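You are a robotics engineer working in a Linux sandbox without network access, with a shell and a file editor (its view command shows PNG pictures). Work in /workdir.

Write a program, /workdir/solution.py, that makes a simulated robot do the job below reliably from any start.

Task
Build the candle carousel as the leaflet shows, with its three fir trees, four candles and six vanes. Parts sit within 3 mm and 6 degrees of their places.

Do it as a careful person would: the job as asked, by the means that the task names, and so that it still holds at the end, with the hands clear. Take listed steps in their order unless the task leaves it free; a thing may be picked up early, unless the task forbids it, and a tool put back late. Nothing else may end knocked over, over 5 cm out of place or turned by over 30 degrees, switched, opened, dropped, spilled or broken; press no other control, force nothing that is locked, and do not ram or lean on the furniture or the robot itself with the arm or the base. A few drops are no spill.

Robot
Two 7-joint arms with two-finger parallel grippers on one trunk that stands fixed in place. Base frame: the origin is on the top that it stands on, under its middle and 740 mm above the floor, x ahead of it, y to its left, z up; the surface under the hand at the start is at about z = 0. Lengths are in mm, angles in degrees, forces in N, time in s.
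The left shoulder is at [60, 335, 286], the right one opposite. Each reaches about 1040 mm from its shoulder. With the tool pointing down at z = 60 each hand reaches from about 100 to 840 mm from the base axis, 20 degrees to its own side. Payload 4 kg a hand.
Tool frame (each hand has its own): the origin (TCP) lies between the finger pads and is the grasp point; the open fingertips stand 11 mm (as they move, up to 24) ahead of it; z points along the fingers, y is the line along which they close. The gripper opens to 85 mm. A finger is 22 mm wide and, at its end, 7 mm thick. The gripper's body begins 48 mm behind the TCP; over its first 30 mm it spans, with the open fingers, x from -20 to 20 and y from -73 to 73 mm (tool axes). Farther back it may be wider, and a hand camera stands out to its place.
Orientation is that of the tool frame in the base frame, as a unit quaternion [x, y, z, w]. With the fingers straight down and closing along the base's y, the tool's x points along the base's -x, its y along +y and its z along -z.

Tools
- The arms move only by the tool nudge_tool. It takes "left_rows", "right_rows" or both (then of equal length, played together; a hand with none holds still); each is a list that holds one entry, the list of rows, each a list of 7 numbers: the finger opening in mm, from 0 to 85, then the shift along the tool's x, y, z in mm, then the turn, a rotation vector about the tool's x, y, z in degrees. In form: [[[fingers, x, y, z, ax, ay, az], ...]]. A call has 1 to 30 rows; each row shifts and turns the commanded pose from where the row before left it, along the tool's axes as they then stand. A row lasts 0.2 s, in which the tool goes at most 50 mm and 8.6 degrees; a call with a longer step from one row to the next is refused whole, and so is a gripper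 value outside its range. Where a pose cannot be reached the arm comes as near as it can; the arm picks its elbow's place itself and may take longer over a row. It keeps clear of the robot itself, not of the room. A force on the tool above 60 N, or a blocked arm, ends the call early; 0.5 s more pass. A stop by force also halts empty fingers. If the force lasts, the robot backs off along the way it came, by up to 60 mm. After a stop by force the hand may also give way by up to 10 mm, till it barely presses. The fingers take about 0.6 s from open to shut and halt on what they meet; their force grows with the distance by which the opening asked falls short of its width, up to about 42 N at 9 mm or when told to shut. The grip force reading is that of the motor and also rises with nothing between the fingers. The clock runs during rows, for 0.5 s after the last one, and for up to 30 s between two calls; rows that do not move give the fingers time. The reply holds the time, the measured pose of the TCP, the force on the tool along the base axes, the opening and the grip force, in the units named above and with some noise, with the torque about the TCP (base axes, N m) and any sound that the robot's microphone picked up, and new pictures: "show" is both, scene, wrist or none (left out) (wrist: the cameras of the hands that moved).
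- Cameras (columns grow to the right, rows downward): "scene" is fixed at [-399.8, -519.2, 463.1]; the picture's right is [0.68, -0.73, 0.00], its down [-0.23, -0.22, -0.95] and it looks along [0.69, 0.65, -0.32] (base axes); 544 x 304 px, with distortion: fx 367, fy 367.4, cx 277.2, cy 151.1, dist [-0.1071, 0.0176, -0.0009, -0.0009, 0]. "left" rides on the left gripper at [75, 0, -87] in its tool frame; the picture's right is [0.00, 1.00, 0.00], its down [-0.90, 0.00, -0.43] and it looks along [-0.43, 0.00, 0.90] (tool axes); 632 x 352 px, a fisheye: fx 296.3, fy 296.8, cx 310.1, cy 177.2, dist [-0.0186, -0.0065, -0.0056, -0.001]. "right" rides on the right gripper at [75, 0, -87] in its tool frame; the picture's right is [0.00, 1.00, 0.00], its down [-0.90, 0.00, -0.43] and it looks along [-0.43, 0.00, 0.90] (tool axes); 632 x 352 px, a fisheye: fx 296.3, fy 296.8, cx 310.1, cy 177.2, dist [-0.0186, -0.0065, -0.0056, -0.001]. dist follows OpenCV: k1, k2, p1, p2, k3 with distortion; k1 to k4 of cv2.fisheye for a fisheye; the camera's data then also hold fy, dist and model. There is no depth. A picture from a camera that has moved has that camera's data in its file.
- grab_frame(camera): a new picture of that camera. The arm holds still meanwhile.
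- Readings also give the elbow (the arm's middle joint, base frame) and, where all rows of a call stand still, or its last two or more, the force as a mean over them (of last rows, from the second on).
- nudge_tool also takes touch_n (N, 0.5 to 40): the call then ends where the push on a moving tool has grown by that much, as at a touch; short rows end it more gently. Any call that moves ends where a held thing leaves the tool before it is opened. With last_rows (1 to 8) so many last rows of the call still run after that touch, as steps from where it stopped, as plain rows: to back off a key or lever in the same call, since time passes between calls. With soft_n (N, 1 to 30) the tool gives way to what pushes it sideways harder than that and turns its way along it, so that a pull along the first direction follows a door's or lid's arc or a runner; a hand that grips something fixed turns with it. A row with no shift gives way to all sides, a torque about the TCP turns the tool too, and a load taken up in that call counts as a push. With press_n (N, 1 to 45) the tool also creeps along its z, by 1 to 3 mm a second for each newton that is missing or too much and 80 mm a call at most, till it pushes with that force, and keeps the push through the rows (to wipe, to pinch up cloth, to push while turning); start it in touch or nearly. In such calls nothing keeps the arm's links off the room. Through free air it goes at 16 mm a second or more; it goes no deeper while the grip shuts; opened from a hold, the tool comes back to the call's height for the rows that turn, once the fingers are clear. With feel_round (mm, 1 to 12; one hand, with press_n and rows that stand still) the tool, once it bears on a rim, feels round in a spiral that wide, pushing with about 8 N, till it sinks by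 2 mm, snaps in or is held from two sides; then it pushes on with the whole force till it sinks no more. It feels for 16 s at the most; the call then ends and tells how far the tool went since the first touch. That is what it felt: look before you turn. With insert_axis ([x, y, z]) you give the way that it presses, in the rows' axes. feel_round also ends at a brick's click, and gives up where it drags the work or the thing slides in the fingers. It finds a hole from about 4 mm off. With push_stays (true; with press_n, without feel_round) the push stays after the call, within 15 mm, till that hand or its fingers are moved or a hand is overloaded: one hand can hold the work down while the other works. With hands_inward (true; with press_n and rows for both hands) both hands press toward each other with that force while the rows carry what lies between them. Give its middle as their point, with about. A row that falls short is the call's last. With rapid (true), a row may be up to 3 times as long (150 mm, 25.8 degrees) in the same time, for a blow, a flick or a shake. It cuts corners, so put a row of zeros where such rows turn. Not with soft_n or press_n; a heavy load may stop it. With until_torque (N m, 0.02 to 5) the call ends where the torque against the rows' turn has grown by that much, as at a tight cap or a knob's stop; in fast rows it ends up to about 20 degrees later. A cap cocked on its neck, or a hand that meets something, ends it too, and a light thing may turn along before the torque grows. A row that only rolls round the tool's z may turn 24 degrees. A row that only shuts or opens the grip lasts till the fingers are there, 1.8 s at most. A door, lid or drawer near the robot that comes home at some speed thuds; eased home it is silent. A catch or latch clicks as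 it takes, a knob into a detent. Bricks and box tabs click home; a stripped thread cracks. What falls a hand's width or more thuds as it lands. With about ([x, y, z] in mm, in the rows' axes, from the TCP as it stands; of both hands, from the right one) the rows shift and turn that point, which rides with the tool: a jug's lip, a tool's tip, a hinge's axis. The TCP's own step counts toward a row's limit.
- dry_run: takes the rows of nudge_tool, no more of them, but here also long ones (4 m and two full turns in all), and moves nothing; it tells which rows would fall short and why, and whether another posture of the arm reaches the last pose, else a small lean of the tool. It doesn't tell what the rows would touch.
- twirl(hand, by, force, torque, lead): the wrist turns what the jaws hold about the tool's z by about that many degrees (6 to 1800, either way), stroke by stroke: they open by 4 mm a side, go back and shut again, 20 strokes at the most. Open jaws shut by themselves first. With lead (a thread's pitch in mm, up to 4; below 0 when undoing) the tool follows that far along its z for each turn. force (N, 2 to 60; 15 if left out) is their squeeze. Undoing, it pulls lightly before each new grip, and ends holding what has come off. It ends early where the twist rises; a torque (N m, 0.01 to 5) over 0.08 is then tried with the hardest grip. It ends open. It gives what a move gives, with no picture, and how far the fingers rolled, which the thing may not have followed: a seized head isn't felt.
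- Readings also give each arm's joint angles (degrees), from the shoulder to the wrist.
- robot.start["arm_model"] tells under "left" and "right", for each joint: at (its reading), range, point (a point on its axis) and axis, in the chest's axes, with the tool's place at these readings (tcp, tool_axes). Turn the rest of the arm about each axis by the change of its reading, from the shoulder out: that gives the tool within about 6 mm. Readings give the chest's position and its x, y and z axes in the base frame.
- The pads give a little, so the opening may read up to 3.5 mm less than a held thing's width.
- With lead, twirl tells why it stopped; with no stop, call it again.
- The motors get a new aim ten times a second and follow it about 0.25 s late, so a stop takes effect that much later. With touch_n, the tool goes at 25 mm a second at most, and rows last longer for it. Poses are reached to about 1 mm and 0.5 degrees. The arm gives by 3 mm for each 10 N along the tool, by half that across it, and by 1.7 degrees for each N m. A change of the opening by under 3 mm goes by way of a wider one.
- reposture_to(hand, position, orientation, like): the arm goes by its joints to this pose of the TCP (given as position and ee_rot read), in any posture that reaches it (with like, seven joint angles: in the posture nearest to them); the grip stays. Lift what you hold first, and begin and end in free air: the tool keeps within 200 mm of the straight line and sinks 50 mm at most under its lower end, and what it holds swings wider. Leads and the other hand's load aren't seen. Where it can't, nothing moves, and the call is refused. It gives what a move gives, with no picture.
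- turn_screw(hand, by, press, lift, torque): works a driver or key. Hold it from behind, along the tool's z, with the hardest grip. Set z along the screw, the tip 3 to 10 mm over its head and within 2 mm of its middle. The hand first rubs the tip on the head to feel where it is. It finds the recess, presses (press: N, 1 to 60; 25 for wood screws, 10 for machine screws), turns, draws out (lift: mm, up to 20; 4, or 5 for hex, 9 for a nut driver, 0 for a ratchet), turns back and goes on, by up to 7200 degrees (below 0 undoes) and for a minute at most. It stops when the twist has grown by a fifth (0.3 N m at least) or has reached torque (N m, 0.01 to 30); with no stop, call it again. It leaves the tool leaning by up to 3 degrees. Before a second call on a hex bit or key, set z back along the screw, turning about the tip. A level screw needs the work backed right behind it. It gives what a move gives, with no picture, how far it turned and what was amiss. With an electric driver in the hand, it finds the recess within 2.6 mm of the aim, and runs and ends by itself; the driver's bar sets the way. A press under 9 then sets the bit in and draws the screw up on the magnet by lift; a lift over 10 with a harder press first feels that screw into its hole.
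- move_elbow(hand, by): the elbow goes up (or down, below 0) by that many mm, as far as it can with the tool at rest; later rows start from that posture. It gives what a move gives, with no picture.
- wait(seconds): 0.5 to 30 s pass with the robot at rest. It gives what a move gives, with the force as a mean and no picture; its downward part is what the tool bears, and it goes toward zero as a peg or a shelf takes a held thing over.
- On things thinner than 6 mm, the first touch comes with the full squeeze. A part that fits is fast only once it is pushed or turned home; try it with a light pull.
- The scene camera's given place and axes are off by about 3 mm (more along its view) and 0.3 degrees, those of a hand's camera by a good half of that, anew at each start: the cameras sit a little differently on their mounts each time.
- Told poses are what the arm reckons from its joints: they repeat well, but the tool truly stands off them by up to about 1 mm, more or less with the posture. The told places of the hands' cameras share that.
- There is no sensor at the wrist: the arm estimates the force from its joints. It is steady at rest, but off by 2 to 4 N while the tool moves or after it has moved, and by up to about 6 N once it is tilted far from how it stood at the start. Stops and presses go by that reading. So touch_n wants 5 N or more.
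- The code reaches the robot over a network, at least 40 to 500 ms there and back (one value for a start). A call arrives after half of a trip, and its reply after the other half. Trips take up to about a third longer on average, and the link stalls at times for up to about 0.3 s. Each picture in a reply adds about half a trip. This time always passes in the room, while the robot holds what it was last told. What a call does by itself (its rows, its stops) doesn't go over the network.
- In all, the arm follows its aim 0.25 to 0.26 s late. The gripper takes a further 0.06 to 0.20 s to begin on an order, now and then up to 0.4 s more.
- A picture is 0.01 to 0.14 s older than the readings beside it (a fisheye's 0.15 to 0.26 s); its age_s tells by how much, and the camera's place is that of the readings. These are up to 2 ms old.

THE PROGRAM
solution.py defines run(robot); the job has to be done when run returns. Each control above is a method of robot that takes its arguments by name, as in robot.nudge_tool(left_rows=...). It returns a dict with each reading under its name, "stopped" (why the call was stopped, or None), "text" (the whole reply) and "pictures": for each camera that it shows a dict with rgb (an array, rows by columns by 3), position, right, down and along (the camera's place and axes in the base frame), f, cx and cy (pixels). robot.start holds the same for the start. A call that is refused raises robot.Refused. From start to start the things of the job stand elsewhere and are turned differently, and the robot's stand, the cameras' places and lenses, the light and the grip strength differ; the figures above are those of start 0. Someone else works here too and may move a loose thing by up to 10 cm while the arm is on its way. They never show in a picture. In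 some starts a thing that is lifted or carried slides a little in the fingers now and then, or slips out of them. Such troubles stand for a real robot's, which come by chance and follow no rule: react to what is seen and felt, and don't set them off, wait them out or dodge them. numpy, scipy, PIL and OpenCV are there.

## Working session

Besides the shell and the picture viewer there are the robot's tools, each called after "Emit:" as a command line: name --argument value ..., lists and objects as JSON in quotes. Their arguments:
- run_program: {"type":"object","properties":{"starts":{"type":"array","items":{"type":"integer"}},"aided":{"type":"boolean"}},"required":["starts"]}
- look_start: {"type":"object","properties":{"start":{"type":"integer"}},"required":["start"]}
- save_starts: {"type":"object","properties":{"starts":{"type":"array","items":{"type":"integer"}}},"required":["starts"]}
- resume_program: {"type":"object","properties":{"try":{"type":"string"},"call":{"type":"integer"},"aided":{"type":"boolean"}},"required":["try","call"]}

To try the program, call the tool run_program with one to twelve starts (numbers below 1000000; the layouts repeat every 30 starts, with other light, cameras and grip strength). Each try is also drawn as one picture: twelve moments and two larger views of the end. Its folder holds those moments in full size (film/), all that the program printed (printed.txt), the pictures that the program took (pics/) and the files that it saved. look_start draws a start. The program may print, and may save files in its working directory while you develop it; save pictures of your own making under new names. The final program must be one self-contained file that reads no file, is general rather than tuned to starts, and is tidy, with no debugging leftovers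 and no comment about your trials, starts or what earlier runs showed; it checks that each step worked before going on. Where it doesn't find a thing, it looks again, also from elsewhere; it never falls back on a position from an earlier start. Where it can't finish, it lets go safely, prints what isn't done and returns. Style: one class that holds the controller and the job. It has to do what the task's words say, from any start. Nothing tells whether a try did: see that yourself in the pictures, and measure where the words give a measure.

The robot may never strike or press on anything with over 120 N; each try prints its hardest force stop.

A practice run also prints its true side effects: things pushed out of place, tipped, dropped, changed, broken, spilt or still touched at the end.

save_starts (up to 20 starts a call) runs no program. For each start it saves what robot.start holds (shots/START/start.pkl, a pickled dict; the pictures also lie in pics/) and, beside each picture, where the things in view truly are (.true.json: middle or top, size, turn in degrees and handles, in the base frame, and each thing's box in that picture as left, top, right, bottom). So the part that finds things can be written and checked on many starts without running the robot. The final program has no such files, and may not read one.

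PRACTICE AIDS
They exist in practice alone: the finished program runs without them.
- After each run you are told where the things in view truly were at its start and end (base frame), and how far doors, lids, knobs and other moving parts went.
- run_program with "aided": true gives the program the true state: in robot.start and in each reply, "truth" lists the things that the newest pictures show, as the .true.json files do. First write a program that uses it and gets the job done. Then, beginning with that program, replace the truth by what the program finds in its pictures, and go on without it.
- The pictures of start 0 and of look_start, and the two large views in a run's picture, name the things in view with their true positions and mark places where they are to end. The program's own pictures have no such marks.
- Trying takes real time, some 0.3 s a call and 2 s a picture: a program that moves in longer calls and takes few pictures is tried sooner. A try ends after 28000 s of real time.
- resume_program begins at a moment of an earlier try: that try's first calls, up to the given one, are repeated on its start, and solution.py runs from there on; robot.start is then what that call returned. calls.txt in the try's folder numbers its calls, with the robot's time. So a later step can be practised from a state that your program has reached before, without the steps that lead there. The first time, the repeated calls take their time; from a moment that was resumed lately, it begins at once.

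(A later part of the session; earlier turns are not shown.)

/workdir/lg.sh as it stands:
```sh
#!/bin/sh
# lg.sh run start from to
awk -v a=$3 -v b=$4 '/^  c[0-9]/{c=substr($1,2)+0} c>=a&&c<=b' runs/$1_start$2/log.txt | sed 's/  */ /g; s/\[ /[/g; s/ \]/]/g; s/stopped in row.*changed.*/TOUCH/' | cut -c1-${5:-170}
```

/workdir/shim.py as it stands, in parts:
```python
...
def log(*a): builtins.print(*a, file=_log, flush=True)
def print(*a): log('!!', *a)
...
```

```bash
cd /workdir; for x in "112 449" "112 664" "115 568" "115 662" "72 623" "99 549" "119 169"; do set -- $x; echo "== $1"; ./lg.sh 016 $1 $(($2-50)) $(($2+3)) 150 | grep -E '^PUT| grip |locate|LOWERED|look' | tail -7; done
```

```text
== 112
PUT vane left [306.6 214. 226.] [-65. -0.6 -179.9] cost 1.8
 c416 look l
 grip vane merit 0.97 at [12.2 0.1 42.6] d [-0.2 0. 0.4] [-0.1 -0.5 0.]
 locate hub merit 0.90 [323.7 177.1 175.6] [-65.1 0. -0.] d [-0. 0.1 -0.2] [-0. 0. 0.1]
 LOWERED vane height -0.3 calls 33 off [0.4 -0.6]
 c452 look l
 locate vane merit 0.81 [312.3 202.9 181.5] [114.6 -0. 0.] d [0.3 0.3 -0.6] [-0. 0. -0.3]
== 112
PUT vane left [283.1 180.7 226.3] [-5.6 -0.6 179.8] cost 2.8
 c631 look l
 grip vane merit 0.89 at [12.3 -0.2 42.6] d [-0.1 0. 0.1] [0.1 -0.2 0.]
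 locate hub merit 0.82 [323.3 176.1 175.7] [-66.4 0. -0.] d [-0.4 -0.5 -0.3] [-0. -0. -0.6]
 LOWERED vane height -0.3 calls 33 off [0.7 0.5]
 c667 look l
 locate vane merit 0.82 [295.8 178.9 180.8] [175.1 -0. -0.] d [0.3 -0.4 -1.4] [0. 0. 1.5]
== 115
PUT vane left [362. -1. 226.4] [58.4 -0.4 -180.] cost 2.5
 c526 look l
 grip vane merit 0.85 at [11.8 0.2 42.1] d [-0. 0. 0.5] [-0. -0.9 0.1]
 locate hub merit 0.77 [383.4 32.9 176.3] [-2.8 -0. -0.] d [0.2 -0.2 -0.5] [0. -0. -1.2]
 LOWERED vane height -1.2 calls 42 off [0.8 -0.5]
 c571 look l
 locate vane merit 0.80 [368. 10.1 181.1] [-122.5 0. 0.] d [-0.3 0.6 -1.7] [0. 0. 0.3]
== 115
PUT vane left [365. 69.1 225.5] [-62.9 -0.5 179.9] cost 3.0
 c629 look l
 grip vane merit 0.92 at [12.3 0.1 41.4] d [0.1 0. 0.1] [-0.1 -0.3 0.]
 locate hub merit 0.80 [383. 33.4 176.7] [-2.7 -0. -0.] d [-0.4 0.4 0.4] [-0. -0. 0.1]
 LOWERED vane height -1.3 calls 33 off [0.5 -0.5]
 c665 look l
 locate vane merit 0.87 [371.1 57.9 181.2] [115.7 0. -0.] d [0.7 -0.3 -2.] [0. 0. -1.6]
== 72
PUT vane left [365.2 -26. 225.9] [-35.6 -1.3 -180.] cost 3.1
 c590 look l
 grip vane merit 0.87 at [11.5 0.2 41.8] d [0.2 -0. -0.2] [-0.2 -0.1 -0.3]
 locate hub merit 0.79 [397.7 -49.9 175.9] [-36.3 -0. -0.] d [0. -0.3 -0.3] [-0. -0. -0.7]
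 LOWERED vane height -1.6 calls 33 off [2. 0.2]
 c626 look l
 locate vane merit 0.87 [375.7 -33.5 180.5] [143.6 0. 0.] d [0.5 -0.2 -1.9] [0. 0. -0.1]
== 99
PUT vane right [278.5 63.9 226.] [87.9 -0.5 179.8] cost 2.9
 c516 look r
 grip vane merit 0.83 at [11.7 -0.1 42.] d [0.2 -0. 0.2] [0.1 -0.2 -0.1]
 locate hub merit 0.71 [279.4 104.2 176.3] [-92.3 -0. -0.] d [-0.5 0.5 -0.1] [0. 0. -0.5]
 LOWERED vane height -1.8 calls 33 off [1.7 0.3]
 c552 look r
 locate vane merit 0.80 [278.7 77.1 181.] [-91.4 -0. -0.] d [0.3 0.7 -1.7] [0. 0. 1.]
== 119
 grip tree merit 0.79 at [-27.1 1.4 43.6] d [0.3 1.4 1.8] [-1.7 5.9 -1.6]
PUT tree right [344.3 133. 87.9] [-64.1 -44. -176.8] cost 3.4
 c146 look r
 grip tree merit 0.85 at [-27.2 1.6 43.7] d [-0.1 0.2 0.1] [-0. -0.1 -0.2]
 locate turntable merit 0.90 [326.9 88.5 32.1] [58.4 -0. -0.] d [-0.3 1.2 -0.] [-0. -0. 0.4]
 LOWERED tree height 2.3 calls 23 off [-1. 0.6]
PICK socket [268.3 -185.9 -0.3] left grip 0 [268.3 -185.9 40.7] [-90. -0. 180.] cost 1.7 cpu 3.4
```

```bash
cd /workdir; cat > t42.py <<'E'
import re,sys,glob,numpy as np
np.set_printoptions(suppress=True,precision=1)
A=lambda s:np.array(s.split(),float)
from collections import Counter
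C={}
for f in sorted(glob.glob('runs/01[2-9]*/log.txt')):
    B=[]
    for l in open(f):
        m=re.match(r'PUT (\w+) (\w+) \[(.*?)\] \[(.*?)\]',l)
        if m: B=[];yaw=np.radians(A(m[4])[0]);z0=A(m[3])[2]-1.5
        m=re.match(r"  c(\d+) .*'touch_n': 7} \[(.*?)\] err \[(.*?)\] F \[(.*?)\]",l)
        if m: B.append((A(m[2]),A(m[3]),A(m[4])))
        m=re.match(r' LOWERED vane height (\S+) calls (\d+) off \[(.*?)\]',l)
        if m:
            C.setdefault(f[5:8],Counter())[len(B)]+=1
            if len(B)>8 and len(sys.argv)>1 and sys.argv[1] in f:
                R=np.array([[-np.cos(yaw),-np.sin(yaw)],[np.sin(yaw),-np.cos(yaw)]]);print(f,l.strip())
                for g,e,F in B: print('  aim',R@(g-B[0][0])[:2],'real',R@(g+e-B[0][0])[:2],'h %.1f'%(e[2]+8.5),F)
for k in C: print(k,sorted(C[k].items()))
E
python3 t42.py 016_start11 | head -70
```

```text
runs/016_start112/log.txt LOWERED vane height -0.3 calls 33 off [ 0.4 -0.6]
  aim [0. 0.] real [ 0.1 -0.7] h 15.2 [-1.1  0.  -0.8]
  aim [-0.9 -0. ] real [-1.4 -0.4] h 15.9 [-1.3  0.4  1. ]
  aim [ 1. -0.] real [ 0.2 -0.4] h 15.0 [-1.7  0.2  0.2]
  aim [-0. -1.] real [-0.3 -1.2] h 15.1 [-2.4  0.1  0.7]
  aim [-0.   0.9] real [-0.3  0.5] h 15.3 [-0.2  0.7 -0.5]
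  aim [-0.9 -1. ] real [-1.6 -1.3] h 15.7 [-1.   1.1  1.4]
  aim [-0.9  0.9] real [-1.5  0.8] h 16.0 [-1.7 -0.7  1.3]
  aim [ 1. -1.] real [ 0.2 -1.3] h 14.8 [-0.9  0.1  1.3]
  aim [1.  0.9] real [0.3 0.5] h 14.2 [-1.  -0.4 -0.4]
  aim [-1.9 -0. ] real [-2.6 -0.7] h 16.0 [-1.5  0.3  1.5]
  aim [ 2. -0.] real [ 1.3 -0.1] h 8.4 [-1.2 -0.2 -0.8]
runs/016_start112/log.txt LOWERED vane height -0.3 calls 33 off [0.7 0.5]
  aim [0. 0.] real [-0.1  0.4] h 15.3 [-1.6  1.5  0.2]
  aim [-0.9  0. ] real [-1.3  0.4] h 15.8 [ 0.1 -0.4  0.8]
  aim [ 1. -0.] real [0.6 0.6] h 14.3 [-1.   1.6 -1.5]
  aim [-0. -1.] real [ 0.1 -0.7] h 15.2 [-0.8  0.8 -0.6]
  aim [0.  0.9] real [-0.9  0.9] h 15.8 [-1.6  1.3  0.3]
  aim [-0.9 -1. ] real [-1.7 -0.6] h 16.0 [-0.3  0.2 -0.6]
  aim [-0.9  0.9] real [-1.9  1. ] h 15.8 [ 0.   0.2 -0.1]
  aim [ 1. -1.] real [-0.1 -0.7] h 15.1 [0.1 0.9 0.7]
  aim [1.  0.9] real [0.6 1.6] h 15.9 [-1.   0.5  0.6]
  aim [-1.8  0. ] real [-3.   0.2] h 15.8 [0.1 1.5 1.3]
  aim [ 1.9 -0. ] real [1.  0.3] h 8.8 [ 0.1  0.7 -0.1]
runs/016_start115/log.txt LOWERED vane height -1.2 calls 42 off [ 0.8 -0.5]
  aim [0. 0.] real [-0.2  0.1] h 14.6 [ 0.5 -0.5  2.7]
  aim [-1.   0.1] real [-0.9  0. ] h 14.8 [-0.3  0.   1.8]
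  aim [ 0.9 -0. ] real [1.  0.4] h 13.2 [-0.1 -1.3  1.2]
  aim [-0.  -0.9] real [-0.3 -0.3] h 14.5 [1.8 0.  3.5]
  aim [0.  0.9] real [-0.1  1.6] h 14.5 [-0.2  0.6  3.1]
  aim [-1.  -0.9] real [-1.6 -0.3] h 14.7 [-0.8 -1.4  3.4]
  aim [-1.  1.] real [-2.   1.8] h 14.8 [0.8 0.7 1.7]
  aim [ 0.9 -1. ] real [ 0.2 -0.1] h 13.1 [-0.8 -1.9  1. ]
  aim [1.  0.9] real [0.6 1.7] h 14.7 [0.4 1.  2.3]
  aim [-1.9  0.1] real [-2.3  0.8] h 14.9 [-1.4  0.4  2.2]
  aim [ 1.9 -0. ] real [0.8 0.6] h 13.0 [-1.2  0.6  2.9]
  aim [-1.9 -0.8] real [-3.1 -0.1] h 14.7 [2.3 0.5 3.8]
  aim [-1.9  1. ] real [-2.7  1.7] h 14.9 [-0.3 -1.   3.8]
  aim [ 1.9 -1. ] real [ 0.5 -0.3] h 8.6 [1.1 1.5 1.8]
runs/016_start115/log.txt LOWERED vane height -1.3 calls 33 off [ 0.5 -0.5]
  aim [0. 0.] real [-0.2 -0.6] h 14.8 [-1.4 -1.6  4.9]
  aim [-1.   0.1] real [-1.3  0.2] h 14.9 [-1.4 -1.8  2.5]
  aim [ 0.9 -0. ] real [ 0.6 -0.3] h 13.8 [-1.4 -0.3  3.6]
  aim [-0.1 -1. ] real [-0.  -0.7] h 14.3 [-1.2  0.2  1.8]
  aim [0.  0.9] real [-0.1  0.3] h 14.3 [-1.5  0.7  3. ]
  aim [-0.9 -1. ] real [-1.8 -0.7] h 14.8 [-0.8 -0.5  3.2]
  aim [-1.   0.9] real [-1.9  0.7] h 14.8 [0.7 0.  2.3]
  aim [ 1.  -0.9] real [ 0.5 -1.6] h 14.7 [-1.  -0.1  3.4]
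  aim [0.9 1. ] real [0.1 0.5] h 13.8 [-0.6  0.6  2.4]
  aim [-1.9 -0. ] real [-2.7  0. ] h 14.8 [-1.5  0.4  3.1]
  aim [1.9 0. ] real [ 0.9 -0.5] h 8.3 [ 1.  -0.7  3.5]
012 [(1, 21), (2, 2), (3, 13), (5, 1), (8, 2), (9, 1), (11, 1)]
013 [(1, 21), (3, 14), (21, 1)]
014 [(1, 17), (3, 11), (11, 1), (14, 1)]
015 [(1, 33), (2, 3), (3, 26), (8, 1)]
016 [(1, 49), (2, 1), (3, 15), (11, 5), (14, 1)]
```

```bash
cd /workdir && ls && wc -l src/*.py && cat build.sh && cat ed.py
```

```text
body.py
build.sh
cam.py
ed.py
fin.py
kin0.py
lg.sh
lib0.py
lint.py
meas.py
mock.py
mockall.sh
mont.py
nat.py
pics
runs
shim.py
shots
solution.py
src
st.py
start0
t1.py
t10.py
t11.py
t12.py
t13.py
t14.py
t15.py
t16.py
t17.py
t18.py
t19.py
t2.py
t20.py
t21.py
t22.py
t23.py
t24.py
t25.py
t26.py
t27.py
t28.py
t29.py
t3.py
t30.py
t31.py
t32.py
t33.py
t34.py
t35.py
t36.py
t37.py
t38.py
t39.py
t4.py
t40.py
t41.py
t42.py
t5.py
t6.py
t7.py
t8.py
t9.py
v
vw.py
  205 src/a_geom.py
   62 src/b_parts.py
  117 src/c_vision.py
  100 src/d_view.py
  202 src/e_find.py
   51 src/f_room.py
  116 src/g_arm.py
   97 src/h_steps.py
  772 src/i_job.py
 1722 total
#!/bin/sh
cd /workdir; cat src/[a-z]_*.py > solution.py
[ "$1" = final ] || cat shim.py >> solution.py
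[ "$1" = drops ] && echo "DROPS.update(turntable=.15, tree=.12, socket=.1, candle=.1, column=.3, hub=.3, vane=.04)" >> solution.py
true
def rep(f,*pairs):
    p='/workdir/'+(f if '.' in f else [x for x in __import__('glob').glob('src/%s_*.py'%f)][0]); s=open(p).read()
    for a,b in zip(pairs[::2],pairs[1::2]):
        assert s.count(a)==1,(s.count(a),a)
        s=s.replace(a,b)
    open(p,'w').write(s)
def method(f,name,new):
    import re
    p='/workdir/'+(f if '.' in f else __import__('glob').glob('src/%s_*.py'%f)[0]); s=open(p).read()
    m=re.search(r'^( *)def %s\(.*?(?=\n+(?: {0,%s}\S|\Z))'%(name,len(re.search(r'^( *)def %s\('%name,s,re.M).group(1))),s,re.M|re.S)
    s=s[:m.start()]+new.strip('\n')+s[m.end():]; open(p,'w').write(s)
```

```bash
cd /workdir && sed -n 1,420p src/i_job.py
```

```text
# ---------------------------------------------------------------- the job

MOST_ACTIONS, MOST_SECONDS, MOST_SETBACKS_IN_A_ROW = 220, 3600, 14


class Setback(Exception):
    """Something did not go as planned."""


class Carousel:
    """Controls the robot, keeps track of the things on the table and builds the carousel."""

    def __init__(self, robot):
        self.robot = robot
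        self.reading = robot.start
        self.aim = {hand: self.tool(hand) for hand in SIDES}
        self.opening = dict.fromkeys(SIDES, 85)
        self.held = dict.fromkeys(SIDES)
        self.way_out = dict.fromkeys(SIDES)
        self.offsets = {hand: mount_offset(robot.start["pictures"][hand]) for hand in SIDES}
        self.things, self.lost = [], []
        self.attempt = None
        self.moves_with_part = self.setbacks = 0
        self.inspected = False
        self.set_walls(690, max(self.aim["left"][1, 3], shoulder("left")[1]) + 200)

    # ------------------------------------------------------------ readings and plain moves

    def tool(self, hand):
        return frame(Rotation.from_quat(self.reading[f"{hand}_ee_rot"]).as_matrix(), self.reading[f"{hand}_position"])

    def joints(self, hand):
        return np.array(self.reading[f"{hand}_joint angles"], float)

    def gap(self, hand):
        return self.reading[f"{hand}_finger_gap"]

    def command(self, hand, goal, control, **arguments):
        """Calls one of the robot's controls and checks what came of it. Tells whether it ended at a touch."""
        self.reading = control(**arguments)
        stopped, tool = self.reading["stopped"] or "", self.tool(hand)
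        touched = "as much as was asked" in stopped
        fell_short = not touched and (stopped or apart(tool, goal) > 8)
        if touched:
            way = unit(goal[:3, 3] - self.aim[hand][:3, 3])
            goal = shift(*way * (way @ (tool - goal)[:3, 3])) @ goal
        if apart(tool, goal) > 1.6:
            goal = frame(goal[:3, :3], tool[:3, 3])
        self.aim[hand] = tool if fell_short else goal
        for holder, held in self.held.items():
            if held:
                held.thing.pose = self.tool(holder) @ inverse(held.pose)
            if held and (self.gap(holder) < 0.4 * held.width or holder == hand and "left the tool" in stopped):
                self.held[holder] = None
                self.lose(held.thing)
                raise Setback(f"the {held.thing.kind.name} left the {holder} hand")
        if fell_short:
            raise Setback(f"the {hand} hand did not get to its goal: {stopped}")
        return touched

    def follow(self, hand, poses, **options):
        """Takes the tool through the poses, one a row. Tells whether that ended at a touch."""
        for first in range(0, len(poses), 30):
            part = [self.aim[hand], *poses[first:first + 30]]
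            rows = [[self.opening[hand], *carry(inverse(a), b[:3, 3]), *twist(a, b)] for a, b in zip(part, part[1:])]
            options[f"{hand}_rows"] = [np.array(rows, float).tolist()]
            if self.command(hand, part[-1], self.robot.nudge_tool, **options):
                return True
        return False

    def glide(self, hand, goal, stride=30, **options):
        """Moves the tool in a straight line, so many mm a row."""
        start = self.aim[hand]
        way, rotation = goal[:3, 3] - start[:3, 3], twist(start, goal)
        shares = np.linspace(0, 1, int(max(length(way) / stride, length(rotation) / 5)) + 2)[1:, None]
        axes = start[:3, :3] @ Rotation.from_rotvec(shares * rotation, degrees=True).as_matrix()
        return self.follow(hand, list(map(frame, axes, start[:3, 3] + shares * way)), **options)

    def fingers(self, hand, opening):
        if opening != self.opening[hand]:
            self.opening[hand] = opening
            self.follow(hand, [self.aim[hand]] * 2)

    def narrow(self, hand, opening):
        self.fingers(hand, min(self.opening[hand], opening))

    def look(self, hand):
        self.follow(hand, [self.aim[hand]], show="wrist")
        other = OTHER_HAND[hand]
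        balls = np.vstack([arm_balls(hand, self.joints(hand)), arm_balls(other, self.joints(other)),
                           carry_balls(self.tool(other), hand_balls(round(self.gap(other))))])
        picture = self.reading["pictures"][hand]
        return make_view(picture, self.tool(hand)[:3, 3], self.gap(hand), self.offsets[hand], balls)

    # ------------------------------------------------------------ keeping clear

    def set_walls(self, back, side):
        self.back, self.side = back, side
        self.fixtures = surroundings(back, side) + ROBOT_FEET

    def others(self, *things):
        return [thing for thing in self.things if all(thing is not other for other in things)]

    def resting(self, skip=None):
        return self.others(skip, *(held.thing for held in self.held.values() if held))

    def clearances(self, balls, skip=None):
        """How far the balls are from each fixture and from each thing that is not in a hand."""
        gaps = [clearance(balls, solid) for solid in self.fixtures]
        for thing in self.resting(skip):
            model = thing.kind.model
            near = balls[length(balls[:, :3] - carry(thing.pose, model.middle)) < model.radius + balls[:, 3] + 60]
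            near = carry_balls(inverse(thing.pose), near)
            gaps.append(min(clearance(near, solid) for solid in model.solids) if len(near) else 60)
        return np.array(gaps)

    def body(self, hand, joints):
        """Balls that cover the arm, the hand and its load at these joint angles."""
        tool, held = links(hand, joints)[1], self.held[hand]
        load = [carry_balls(tool @ inverse(held.pose), held.thing.kind.model.balls)] if held else []
        return np.vstack([arm_balls(hand, joints), carry_balls(tool, hand_balls(round(self.gap(hand)))), *load])

    def stance(self, hand, tool, gaps, way=np.zeros(3), rise=0, skip=None, margin=1.5):
        """How the arm can be at this pose with these finger gaps, and go out along the way with the last; or None."""
        outside = shift(*way) @ tool
        for swing in (0, 30, -30):
            inner = posture(hand, tool, swing)
            outer = None if inner is None else posture(hand, outside, swing)
            if outer is None or np.abs(outer - inner).max() > 60:
                continue
            *staying, leaving = (carry_balls(tool, hand_balls(round(gap))) for gap in gaps)
            balls = np.vstack([*staying, swept(leaving, UP * rise), swept(leaving + (0, 0, rise, 0), way - UP * rise),
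                               arm_balls(hand, inner), arm_balls(hand, outer)])
            room = np.append(self.clearances(balls, skip), gap_between(balls, parked_balls(OTHER_HAND[hand])) - 15)
            if room.min() > margin:
                crossing, backward = max(-SIDES[hand] * tool[1, 3], 0) / 150, max(inner[0] - 110, 0) / 15
                strain = np.exp(-min(joint_room(inner), joint_room(outer)) / 10) + abs(swing) / 30
                strain += max(crossing, crossing ** 2) + backward
                return Record(hand=hand, tool=tool, joints=inner, way=way, balls=balls,
                              outside=Record(tool=outside, joints=outer), cost=strain + 3 * np.exp(-room / 6).sum())
        return None

    def effort(self, stance, thing=None):
        """The stance's cost, with that of getting there and of having failed on the thing in the like of it."""
        failed = sum(turned_by(other.tool, stance.tool) < 40 for other in (thing.failures if thing else []))
        journey = np.abs(stance.outside.joints - self.joints(stance.hand)).max()
        return stance.cost + journey / 200 + failed * (failed + 1)

    @staticmethod
    def exits(hand, stop):
        """The stop itself, and stops above it, behind it and nearer to the shoulder; folded, to pass the trunk."""
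        inward = unit((shoulder(hand) - stop.tool[:3, 3]) * (1, 1, 0))
        tools = [shift(*UP * rise + aside) @ stop.tool for rise in (0, 50, 110, 190, 290)
                 for aside in (np.zeros(3), -70 * stop.tool[:3, 2], 100 * inward, 220 * inward)][1:]
        postures = [posture(hand, tool, np.clip(stop.joints[2], -30, 30)) for tool in tools]
        if stop.joints[0] > 80:
            roll = np.clip(stop.joints[6], -90, 90)
            postures += [FOLDED + (bearing, 0, 0, 0, 0, 0, roll) for bearing in (stop.joints[0], 50)]
        return [stop] + [Record(tool=links(hand, joints)[1], joints=joints)
                         for joints in postures if joints is not None]

    def route(self, hand, goal, margin=35):
        """The legs of the shortest way by the joints that keeps clear of everything; or None."""
        other = self.body(OTHER_HAND[hand], self.joints(OTHER_HAND[hand]))

        def room(first, second):
            balls = np.vstack([self.body(hand, joints) for joints in stages(first, second, 12)])
            return np.append(self.clearances(balls), gap_between(balls, other) / 2)

        start = Record(tool=self.aim[hand], joints=self.joints(hand))
        at_start, at_goal = room(start, start), room(goal, goal)
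        if at_goal[-1] < 3 or at_goal[len(self.fixtures):].min() < -1 or at_goal.min() < -20:
            return None
        at_ends = np.minimum(np.minimum(at_start, at_goal), margin)
        needed = np.minimum(at_ends - 2, 0.6 * at_ends)
        return shortest_way(self.exits(hand, start) + self.exits(hand, goal)[::-1],
                            lambda *leg: (room(*leg) > needed).all())

    def swing(self, hand, start, stop):
        """Turns all joints evenly from one stop to the next, in stages so short that the arm makes no detour."""
        for joints in stages(start, stop, 220)[1:]:
            tool = links(hand, joints)[1]
            try:
                self.command(hand, tool, partial(self.robot.reposture_to, hand=hand), position=tool[:3, 3].tolist(),
                             orientation=Rotation.from_matrix(tool[:3, :3]).as_quat().tolist(), like=joints.tolist())
            except self.robot.Refused:
                self.glide(hand, tool)

    def travel(self, hand, goal, detours=True):
        legs = self.route(hand, goal)
        for parked in (OTHER_HAND[hand], hand):
            if legs is None and detours:
                self.park(parked)
                legs = self.route(hand, goal)
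        if legs is None and self.setbacks > 2:
            legs = self.route(hand, goal, margin=12)
        if legs is None:
            raise Setback(f"there is no free way for the {hand} hand")
        for leg in legs:
            self.swing(hand, *leg)

    def park(self, hand):
        tool = links(hand, PARKED)[1]
        if apart(self.aim[hand], tool) > 5:
            self.travel(hand, Record(tool=tool, joints=PARKED), detours=False)

    def approach(self, stance):
        """Goes to the outer end of the stance's way, with the other arm well out of it."""
        other = OTHER_HAND[stance.hand]
        if gap_between(stance.balls, self.body(other, self.joints(other))) < 60:
            self.park(other)
        self.travel(stance.hand, stance.outside)

    def withdraw(self, hand):
        way, self.way_out[hand] = self.way_out[hand], None
        if way is not None:
            self.glide(hand, shift(*way) @ self.aim[hand], 20)

    # ------------------------------------------------------------ finding things

    def overlook(self, x, y, height=420):
        """A list with one view straight down from about this place; empty if no hand can get there."""
        place = shift(np.clip(x, 180, self.back - 230), min(y, self.side - 190), height)
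        for hand, facing in product(sorted(SIDES, key=lambda hand: -y * SIDES[hand]), (90, 0, -90, 180)):
            stance = self.stance(hand, place @ turn("z", facing) @ DOWNWARD @ turn("y", 25), [85], margin=25)
            if stance and not self.held[hand]:
                self.park(OTHER_HAND[hand])
                self.travel(hand, stance)
                self.fingers(hand, 85)
                return [self.look(hand)]
        return []

    def look_around(self, pose):
        """Views of a place from four sides, as far as the walls allow."""
        middle = np.clip(pose[:3, 3] - (0, 40, 0), (250, -np.inf, 0), (self.back - 300, self.side - 260, 0))
        views = [view for x, y, _ in middle + 110 * spokes(4)
                 for view in self.overlook(x, y, height=310) or self.overlook(x, y)]
        return views or self.look_along()

    def look_along(self):
        """Views of the whole table, from other places than those of the survey."""
        rows = np.arange(self.side - WORKPLACE, self.side - 60, 130)
        return [view for x, y in zip(cycle((270, 450)), rows) for view in self.overlook(x, y, height=380)]

    def survey(self):
        """Lifts the hands, goes along the table to find the walls, and then finds the things."""
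        for hand in SIDES:
            self.glide(hand, shift(z=max(400 - self.aim[hand][2, 3], 0)) @ self.aim[hand])
        views, side, first = [], None, shoulder("left")[1]
        for y in np.arange(first, first + 800, 170):
            self.set_walls(self.back, max(self.side, y + 200))
            views += self.overlook(370, y)
            side = find_wall(views, 1, (first + 100, y + 420), (100, 690))
            if side:
                break
        self.set_walls(self.back, side or self.side)
        if self.side - y > 280:
            views += self.overlook(370, self.side)
        for y in np.arange(first - 170, self.side - WORKPLACE - 90, -170):
            views += self.overlook(370, y)
        self.set_walls(find_wall(views, 0, (600, 900), (self.side - WORKPLACE, self.side)) or self.back, self.side)
        self.things = find_leaflet(views, self.back, self.side)
        for kind in KINDS:
            self.things += search(views, kind, kind.usual, self.table_places(), self.things, kind.count)
            for _ in range(kind.count - len(self.all_of(kind))):
                self.miss(kind)

    def table_places(self):
        return grid((-40, self.back - 12), (self.side - WORKPLACE, self.side - 12), (0, 0), 3)

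    def all_of(self, kind):
        return [thing for thing in self.things if thing.kind is kind]

    def seated(self):
        return [thing for step in STEPS for thing in self.all_of(step.kind) if thing.seat]

    def carried_by(self, thing):
        return [other for other in self.things if other.seat and other.seat.parent is thing]

    def move(self, thing, pose):
        """Notes a thing's new pose; what sits on it goes along."""
        for other in self.carried_by(thing):
            self.move(other, pose @ inverse(thing.pose) @ other.pose)
        thing.pose = pose

    def lose(self, thing):
        """Notes that a thing has to be looked for, and so has what sat on it."""
        self.things = self.others(thing)
        self.lost.append(thing)
        for other in self.carried_by(thing):
            self.lose(other)

    def miss(self, kind):
        self.lose(new_thing(kind, shift(*self.table_places().mean(0)), 0))

    def locate(self, thing, views, turns=True):
        """Finds a thing again, at or near its noted place. Tells whether it has all but kept that place."""
        kind, others, noted = thing.kind, self.others(thing), thing.pose
        if thing.seat or self.carried_by(thing):
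            pose, thing.merit = settle_seated(views, kind, noted, solids_of(others), turns, self.carried_by(thing))
        else:
            pose, thing.merit = settle_loose(views, kind, noted, others)
            if thing.merit < FAIR_MERIT:
                places = self.table_places()
                places = places[length((places - carry(noted, kind.model.middle))[:, :2]) < 140]
                for found in search(views, kind, [noted], places, others, 1):
                    if found.merit > thing.merit + 0.05:
                        pose, thing.merit = found.pose, found.merit
        if thing.merit < LEAST_MERIT:
            self.lose(thing)
            raise Setback(f"the {kind.name} is not where it should be")
        self.move(thing, pose)
        return apart(pose, noted) < 10 and turned_by(pose, noted) < 8

    def check(self, thing, views):
        """Makes sure that a part sits all the way down in its seat."""
        self.locate(thing, views)
        if thing.pose[2, 3] > (thing.seat.parent.pose @ thing.seat.pose)[2, 3] + 3:
            thing.seat = None
            raise Setback(f"the {thing.kind.name} is not all the way down")

    def matches(self, thing, views):
        """For each of the thing's inner points that should be in sight: whether the view has its colour there."""
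        return colours_shown(views, thing.kind, thing.pose, solids_of(self.others(thing))) == thing.kind.colour

    def review(self, things, views):
        """Finds those of the things again that should be well in sight. A part that leans is no longer in its seat."""
        for thing in things:
            if len(self.matches(thing, views)) < 35 or any(thing is lost for lost in self.lost):
                continue
            riders = np.concatenate([[True], *(self.matches(rider, views) for rider in self.carried_by(thing))])
            with suppress(Setback):
                self.locate(thing, views, turns=riders.mean() < 0.5)
                if thing.seat and thing.merit < 0.6:
                    thing.pose = with_lean(views, thing.kind, thing.pose, solids_of(self.others(thing)))
                    thing.seat = thing.seat if is_upright(thing.pose) else None

    def in_a_seat(self, kind, views):
        """The parts of this kind that the views show in seats that were taken to be free."""
        found = []
        for seat in [seat for step in STEPS if step.kind is kind for seat in self.free_seats(step)]:
            pose, merit = settle_seated(views, kind, seat.parent.pose @ seat.pose, solids_of(self.things))
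            if merit > FAIR_MERIT and apart(pose, seat.parent.pose @ seat.pose) < 4:
                found.append(new_thing(kind, pose, merit, seat))
        return found

    def seek(self):
        """Looks for a lost thing around the place where it was last, and then all over the table."""
        lost = self.lost[0]
        views = self.look_around(lost.pose)
        near = [thing for thing in self.resting() if length((thing.pose - lost.pose)[:2, 3]) < 170]
        self.review([thing for thing in near if not thing.seat and thing.kind is not LEAFLET], views)
        found = self.in_a_seat(lost.kind, views)
        found += search_fallen(views, lost.kind, self.table_places(), self.things + found)
        if not any(thing.merit > FAIR_MERIT for thing in found):
            found += search_fallen(self.look_along(), lost.kind, self.table_places(), self.things)
        del self.lost[0]
        if not found:
            raise Setback(f"the {lost.kind.name} is not to be seen")
        self.things.append(max(found, key=lambda thing: thing.merit * (1.4 if thing.seat else 1)))
        self.things[-1].failures = lost.failures
        if any(thing.kind is BASE for thing in near):
            self.review(self.seated(), views)

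    def inspect(self):
        """Checks each part of the finished carousel."""
        self.review(self.seated(), self.look_around(self.all_of(BASE)[0].pose))
        self.inspected = not self.lost

    def measure_grip(self, hand, view):
        """Finds out how the held part sits in the fingers, and tells by how much it has turned in them.

        That it has slid is believed only on good evidence.
        """
        held = self.held[hand]

        def refit(slide, slack=(3, 0.7, 3, 1, 5, 1), reaches=(14, 10, 6, 4, 2, 2)):
            start = view.tool @ shift(z=15) @ slide @ shift(z=-15) @ inverse(held.pose)
            return fit([view], held.thing.kind.model, start, slack, axes=view.tool[:3, :3], reaches=reaches)

        pose, support = refit(np.eye(4), (0.7, 0.5, 0.7, 0.5, 1, 1), (3, 2, 2))
        slides = product((0, 7), range(-36, 37, 12)) if support < 0.55 else [(0, 0)]
        slid = best_fit(refit(shift(z=out) @ turn("y", angle)) for out, angle in slides)
        if slid[1] > support + 0.1:
            pose, support = slid
        angle = turned_by(pose @ held.pose, view.tool)
        held.thing.pose, held.thing.merit, held.pose = pose, support, inverse(pose) @ view.tool
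        held.slid += angle * (angle > 10)
        return angle

    # ------------------------------------------------------------ choosing grips

    def free_seats(self, step):
        taken = [thing.seat for thing in self.all_of(step.kind) if thing.seat]
        parents = [parent for parent in self.all_of(step.parent) if parent.seat or parent.kind is BASE]
        return [Record(parent=parent, pose=pose) for parent, pose in product(parents, step.seats)
                if not any(seat.parent is parent and seat.pose is pose for seat in taken)]

    def placings(self, step, hand, grip):
        """The stances in which the hand can put the part into a free seat with this grip."""
        if not grip.places:
            return []
        stances, way = [], aiming_way(step, grip)
        for seat, angle in product(self.free_seats(step), step.spins):
            pose = spin(seat.parent.pose @ seat.pose, angle)
            stance = self.stance(hand, shift(z=1.5) @ pose @ grip.pose, (grip.width, grip.width + 10),
                                 pose[:3, :3] @ way, step.depth, margin=0.5)
            if stance:
                stances.append(Record(seat=seat, angle=angle, **vars(stance)))
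        return stances

    def outlook(self, step, hand, grip):
        """A cost for what remains to be done once the hand has the part in this grip."""
        return min([stance.cost for stance in self.placings(step, hand, grip)], default=12 if grip.places else 18)

    def pickings(self, step, thing, hand, grip):
        """The stances in which the hand can take the resting part with this grip, a little higher where need be."""
        stances = []
        if is_upright(thing.pose) and not is_upright(grip.skew):
            return stances
```

```bash
cd /workdir && sed -n 420,775p src/i_job.py
```

```text
            return stances
        for angle in step.spins if is_upright(thing.pose) or thing.kind is VANE else range(0, 360, 10):
            tool = spin(thing.pose, angle) @ grip.skew @ grip.pose
            if tool[2, 2] > -0.35:
                continue
            tips = np.vstack([carry_balls(tool, hand_balls(gap)) for gap in (grip.width, grip.opening)])
            for rise in np.arange(max(floor_of(thing) + 2 - lowest(tips), 0), 6, 2)[:2]:
                stance = self.stance(hand, shift(z=rise) @ tool, (grip.width, grip.opening), UP * step.lift, skip=thing)
                if stance:
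                    stance.cost += 2 * max(rise - 2.5, 0)
                    stances.append(stance)
                    break
        return stances

    def choose_pick(self, step, thing):
        best, least = None, np.inf
        for grip, hand in product(sorted(step.grips, key=lambda grip: grip.cost), SIDES):
            stances = self.pickings(step, thing, hand, grip) if grip.cost < least else []
            to_come = self.outlook(step, hand, grip) if stances else np.inf
            for stance in stances:
                lean = between(stance.tool[:3, 2], -UP) / 40
                cost = grip.cost + lean + self.effort(stance, thing) + to_come
                if cost < least:
                    best, least = (grip, stance), cost
        return best

    # ------------------------------------------------------------ handling parts

    def take(self, hand, thing, grip, tool, way):
        """Comes in against the way, shuts the fingers and checks that they have the part."""
        self.glide(hand, shift(*way) @ tool)
        self.way_out[hand] = way
        if not self.glide(hand, tool, 5, touch_n=9) or apart(self.tool(hand), tool) < 3:
            self.fingers(hand, 0)
            if 0.5 * grip.width < self.gap(hand) < grip.opening - 4:
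                self.held[hand] = Record(thing=thing, pose=inverse(thing.pose @ grip.skew) @ tool,
                                         width=self.gap(hand), places=grip.places, slid=0)
                return
            self.fingers(hand, grip.opening)
        if not self.held[OTHER_HAND[hand]]:
            self.lose(thing)
        raise Setback(f"the {hand} hand did not get hold of the {thing.kind.name}")

    def let_go(self, hand, play=10):
        held, self.held[hand] = self.held[hand], None
        self.fingers(hand, min(held.width + play, 85))

    def shove(self, thing):
        """Pushes a part that lies in a tight spot out into the open with shut fingers; tells whether it could."""
        balls = carry_balls(thing.pose, thing.kind.model.balls)

        def room(moved):
            return min(self.clearances(moved + (0, 0, 5, 0), thing)[1:].min(), (moved[:, 0].min() + 80) / 3, 45)

        if not -6 < room(balls) < 35:
            return False
        ways = [way * reach for way, reach in product(spokes(36), (40, 80, 130))
                if room(swept(balls, way * reach)) > min(room(balls), 0) - 3]
        ways.sort(key=lambda way: length(way) / 10 - room(balls + (*way, 0)))
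        for way, tilt, hand, facing in product(ways[:20], TILTS, SIDES, range(0, 360, 90)):
            behind = balls[(balls[:, :3] @ way).argmin(), :3] - 20 * unit(way)
            tool = shift(*behind) @ turn("z", heading(way) + facing) @ DOWNWARD @ turn("y", tilt) @ shift(z=-20)
            tool = shift(z=floor_of(thing) + 2.5 - lowest(carry_balls(tool, hand_balls(0)))) @ tool
            stance = self.stance(hand, tool, [0], UP * 60)
            if (stance and self.stance(hand, tool, [0], way, skip=thing)
                    and self.stance(hand, shift(*way) @ tool, [0], UP * 60, skip=thing)):
                self.attempt = thing, stance
                self.fingers(hand, 0)
                self.approach(stance)
                self.lose(thing)
                self.way_out[hand], thing.failures = stance.way, []
                if not self.glide(hand, tool, 5, touch_n=9):
                    self.glide(hand, shift(*way) @ tool, 5, touch_n=9)
                return True
        return False

    def draw_out(self, hand, rack, before):
        """Rights the held vane, draws it slowly out of the rack, and puts it back if the rack comes up with it."""
        held, gripped = self.held[hand], self.aim[hand]
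        vane = held.thing
        upright = shift(*carry(vane.pose, UP * 8)) @ turn("z", heading(vane.pose[:, 0])) @ shift(z=-8) @ held.pose
        rack.pose, rack.merit = settle_loose([before], VANE_RACK, rack.pose, self.others(rack))
        self.glide(hand, upright)
        for height in (22, 70):
            self.glide(hand, shift(z=height) @ upright, 4)
            _, merit = settle_loose([self.look(hand)], VANE_RACK, rack.pose, self.others(rack))
            if merit < 0.3 * rack.merit and rack.merit > LEAST_MERIT:
                self.glide(hand, gripped, 4, touch_n=9)
                self.let_go(hand)
                self.lose(vane)
                raise Setback("the vane sticks in its rack")
        self.way_out[hand] = None

    def pick(self, step):
        """Goes to one of the step's loose parts, and picks it up if it still lies as noted."""
        loose = [thing for thing in self.all_of(step.kind) if not thing.seat]
        if not (loose and self.all_of(step.parent)):
            self.miss(step.parent if loose else step.kind)
            return
        parent = self.all_of(step.parent)[0]
        for thing in sorted(loose, key=lambda thing: (len(thing.failures), apart(thing.pose, parent.pose))):
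            choice = self.choose_pick(step, thing)
            if choice:
                break
        if (not choice or len(thing.failures) % 4 == 3) and self.shove(thing):
            return
        if not choice:
            self.lose(thing)
            raise Setback(f"no hand can get at the {step.kind.name}")
        grip, stance = choice
        hand = stance.hand
        self.attempt, self.moves_with_part = (thing, stance), 0
        self.narrow(hand, grip.opening)
        self.approach(stance)
        self.fingers(hand, grip.opening)
        view = self.look(hand)
        stances = self.pickings(step, thing, hand, grip) if self.locate(thing, [view]) else []
        exact = min(stances, key=lambda near: turned_by(near.tool, stance.tool), default=None)
        if exact and turned_by(exact.tool, stance.tool) < 12:
            self.take(hand, thing, grip, exact.tool, exact.way)
            for rack in self.all_of(VANE_RACK):
                if thing.kind is VANE and stands_in(thing, rack):
                    self.draw_out(hand, rack, view)
            self.withdraw(hand)

    def meeting_poses(self, model, left, right):
        """Poses for a part that has the two hands at these poses on it, each with a cost; the cheapest come first.

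        It is best low over free table, with the hands leaning apart alike.
        """
        sideward = unit(right[:3, 2] - left[:3, 2])
        facing_each_other = left[:3, 2] @ right[:3, 2] < -0.99
        ahead = unit(np.cross(left[:3, 2] + right[:3, 2] - 0.1 * left[:3, 0] * facing_each_other, sideward))
        level = inverse(frame(np.array([ahead, sideward, np.cross(ahead, sideward)]).T, model.middle))
        places, turns = [], []
        for spot in grid((200, 480), (-300, 420), (0, 0), 70):
            crowding = np.exp(-np.maximum(self.clearances(as_balls([spot], 60))[1:], -20) / 25).sum()
            places += [(crowding + height / 80, shift(*spot + UP * height)) for height in (90, 150, 230, 340)]
        for yaw, lean, roll in product((0, 35, -35), (0, 30, -30), (0, 40, -40, 90, -90, 180)):
            awkwardness = (abs(yaw) + 2 * abs(lean) + min(2 * abs(roll), 120)) / 90
            turns.append((awkwardness, turn("z", yaw) @ turn("x", lean) @ turn("y", roll) @ level))
        poses = [(first + second, place @ rotation) for (first, place), (second, rotation) in product(places, turns)]
        return sorted(poses, key=lambda pair: pair[0])

    def meeting(self, giver, grip, pose):
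        """Stances for both hands in which the taker gets this grip, at this pose on the part; or None."""
        held, taker = self.held[giver], OTHER_HAND[giver]
        model, best, least = held.thing.kind.model, None, np.inf
        for cost, part in self.meeting_poses(model, **{giver: held.pose, taker: pose}):
            if cost + 0.3 > least:
                break
            tools = {giver: part @ held.pose, taker: part @ pose}
            if any(posture(hand, tool, 0) is None for hand, tool in tools.items()):
                continue
            giving = self.stance(giver, tools[giver], [held.width + 16], -60 * tools[giver][:3, 2], margin=15)
            taking = giving and self.stance(taker, tools[taker], [grip.opening], -60 * tools[taker][:3, 2], margin=15)
            if not taking:
                continue
            cost += self.effort(giving, held.thing) + self.effort(taking)
            if (cost < least and gap_between(giving.balls, taking.balls) > 1
                    and gap_between(arm_balls(giver, giving.joints), arm_balls(taker, taking.joints)) > 30
                    and self.clearances(carry_balls(part, model.balls)).min() > 20):
                best, least = (giving, taking), cost
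        return best

    def hand_over(self, step, giver):
        """Passes the part to the other hand, in the grip that brings it nearest to its seat, unless it slides first.

        Tells whether there is a way to do that.
        """
        held, taker = self.held[giver], OTHER_HAND[giver]
        in_the_way = np.vstack([carry_balls(held.pose, hand_balls(round(held.width + play))) for play in (0, 16)])
        options = []
        for grip in (grip for grip in step.grips if is_upright(grip.skew)):
            fingers = np.vstack([hand_balls(grip.width), swept(hand_balls(grip.opening), -60 * UP)])
            poses = [turn("z", angle) @ grip.pose for angle in step.spins]
            gaps = [gap_between(in_the_way, carry_balls(pose, fingers)) for pose in poses]
            to_come = self.outlook(step, taker, grip) if max(gaps) > 3 else np.inf
            options += [(to_come + grip.cost + 20 / gap, grip, pose) for gap, pose in zip(gaps, poses) if gap > 3]
        for _, grip, pose in sorted(options, key=lambda option: option[0])[:8]:
            stances = self.meeting(giver, grip, pose)
            if stances:
                break
        else:
            return False
        giving, taking = stances
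        self.attempt = held.thing, giving
        self.travel(giver, giving)
        self.narrow(taker, grip.opening)
        self.travel(taker, taking.outside, detours=False)
        self.fingers(taker, grip.opening)
        if self.measure_grip(giver, self.look(giver)) > 12:
            return True
        seen, _ = fit([self.look(taker)], step.kind.model, held.thing.pose, (2, 2, 2, 1, 1, 1), reaches=(10, 6, 4, 2))
        self.take(taker, held.thing, grip, seen @ pose, taking.way)
        self.held[taker].pose, self.way_out[taker], self.way_out[giver] = pose, None, giving.way
        self.let_go(giver, 16)
        self.withdraw(giver)
        return True

    def free_spots(self, radius, near):
        spots = [spot for spot in grid((150, 510), (-330, self.side), (0, 0), 30)
                 if self.clearances(as_balls([spot], radius))[1:].min() > 25]
        return sorted(spots, key=lambda spot: length(spot - near))

    def put_on_table(self, stance):
        hand, held = stance.hand, self.held[stance.hand]
        pose = stance.tool @ inverse(held.pose)
        self.approach(stance)
        self.way_out[hand] = stance.way
        self.glide(hand, shift(z=15) @ stance.tool)
        self.glide(hand, shift(z=-6) @ stance.tool, 2, touch_n=6)
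        self.let_go(hand, 16)
        held.thing.pose = pose
        self.withdraw(hand)

    def set_down(self, step, hand):
        """Stands the held part on a free spot from which a hand can put it in; tells whether there is one."""
        held = self.held[hand]
        takers = [(other, grip) for grip in step.grips[:3] for other in SIDES if self.placings(step, other, grip)]
        for spot in self.free_spots(step.kind.model.radius, self.all_of(BASE)[0].pose[:3, 3] * (1, 0.5, 0)):
            standing = new_thing(step.kind, shift(*spot), 1)
            stances = [self.stance(hand, spin(standing.pose, angle) @ held.pose, (held.width, held.width + 16),
                                   UP * step.lift) for angle in step.spins]
            if any(stances) and any(self.pickings(step, standing, other, grip) for other, grip in takers):
                self.put_on_table(min(filter(None, stances), key=self.effort))
                return True
        return False

    def lay_down(self, hand):
        """Lowers the held part onto a free spot as it hangs in the fingers, and lets go of it."""
        held = self.held[hand]
        model = held.thing.kind.model
        height = max(carry(inverse(held.pose), model.cloud)[:, 2].max(), 28)
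        spots = [spot for more in (50, 0, -20) for spot in self.free_spots(model.radius + more, self.aim[hand][:3, 3])]
        for spot in spots:
            stances = [self.stance(hand, shift(*spot + UP * height) @ turn("z", angle) @ DOWNWARD,
                                   (held.width, held.width + 16), UP * 60) for angle in range(0, 360, 45)]
            if any(stances):
                self.put_on_table(min(filter(None, stances), key=self.effort))
                self.lose(held.thing)
                return
        raise Setback(f"there is no free spot for the {held.thing.kind.name}")

    def lower_into(self, hand, goal, depth):
        """Lowers the held part by touch, trying around the aim while it lands on the rim."""
        def height():
            return self.tool(hand)[2, 3] - goal[2, 3]

        along, aside = np.cross(goal[:3, 1], UP), goal[:3, 1]
        offsets = sorted(product(np.arange(-3, 4) * 0.95, repeat=2), key=lambda pair: np.hypot(pair[0], 1.3 * pair[1]))
        above = depth + 9
        for x, y in offsets[:25]:
            aim = shift(*x * along + y * aside) @ goal
            self.glide(hand, shift(z=above) @ aim, 15)
            touched = self.glide(hand, shift(z=depth - 7) @ aim, 1.5, touch_n=7)
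            if height() < depth - 4:
                break
            above = height() + 4
            self.glide(hand, shift(z=4) @ self.aim[hand])
        else:
            raise Setback(f"the {self.held[hand].thing.kind.name} does not go in")
        for force in (9, 12, 16):
            if not touched or height() > 2.5:
                self.glide(hand, shift(z=-5 - height()) @ self.aim[hand], 5 if depth > 30 else 2.5, touch_n=force)
                touched = True

    def put_in(self, step, stance):
        hand, seat = stance.hand, stance.seat
        held, parent = self.held[hand], seat.parent
        self.attempt = held.thing, stance
        self.approach(stance)
        view = self.look(hand)
        slid = self.measure_grip(hand, view) > 8
        if not self.locate(parent, [view], turns=len(step.seats) > 1) or slid:
            return
        mouth = piece(parent.kind.model, carry(seat.pose, UP * step.depth), np.clip(step.depth, 16, 60))
        others = solids_of(self.others(parent))
        seen, _ = fit([view], mouth, parent.pose, (1, 1, 0.2, 0, 0, 0), others, reaches=(3, 2, 2))
        pose = spin(seen @ seat.pose, stance.angle)
        self.way_out[hand] = UP * (step.depth + 30)
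        self.lower_into(hand, pose @ held.pose, step.depth)
        self.let_go(hand)
        held.thing.pose, held.thing.seat = pose, seat
        self.glide(hand, shift(z=30) @ self.aim[hand], 15)
        self.check(held.thing, [self.look(hand)])
        self.withdraw(hand)
        self.setbacks = 0

    def bring(self, hand):
        """Takes the part in this hand one move nearer to its seat, or lays it down to begin anew."""
        held = self.held[hand]
        step = next(step for step in STEPS if step.kind is held.thing.kind)
        self.moves_with_part += 1
        self.measure_grip(hand, self.look(hand))
        stances = self.placings(step, hand, held)
        loose = held.slid > (25 if step.kind is VANE else 60) or held.thing.merit < 0.3
        if loose or self.moves_with_part > 7 or not self.free_seats(step):
            self.lay_down(hand)
        elif stances:
            self.put_in(step, min(stances, key=lambda stance: self.effort(stance, held.thing)))
        elif not (held.places and step.kind is not VANE and self.set_down(step, hand) or self.hand_over(step, hand)):
            self.lay_down(hand)

    def still_out(self, step):
        return step.kind.count - sum(bool(thing.seat) for thing in self.all_of(step.kind))

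    def advance(self):
        """Does whatever comes next."""
        for hand in SIDES:
            self.withdraw(hand)
        holders = [hand for hand in SIDES if self.held[hand]]
        steps = [step for step in STEPS if self.still_out(step)]
        if not self.things:
            self.survey()
        elif self.lost:
            self.seek()
        elif holders:
            self.bring(holders[0])
        elif steps:
            self.pick(steps[0])
        else:
            self.inspect()

    def try_to(self, action, *arguments):
        self.attempt = None
        try:
            action(*arguments)
        except (Setback, self.robot.Refused, ValueError) as setback:
            print(f"Setback: {setback}")
            self.setbacks += 1
            if self.attempt:
                thing, stance = self.attempt
                thing.failures.append(stance)

    def build(self):
        for _ in range(MOST_ACTIONS):
            if self.inspected or self.setbacks > MOST_SETBACKS_IN_A_ROW or self.reading["clock"] > MOST_SECONDS:
                break
            self.try_to(self.advance)
        for hand in SIDES:
            self.try_to(self.withdraw, hand)
        for hand in SIDES:
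            if self.held[hand]:
                self.try_to(self.lay_down, hand)
        for hand in (*SIDES, *SIDES):
            self.try_to(self.park, hand)
        left_out = [f"{self.still_out(step)} x {step.kind.name}" for step in STEPS if self.still_out(step)]
        print("Not done: " + ", ".join(left_out) + " not in place." if left_out else "The carousel is built.")


def run(robot):
    Carousel(robot).build()
```

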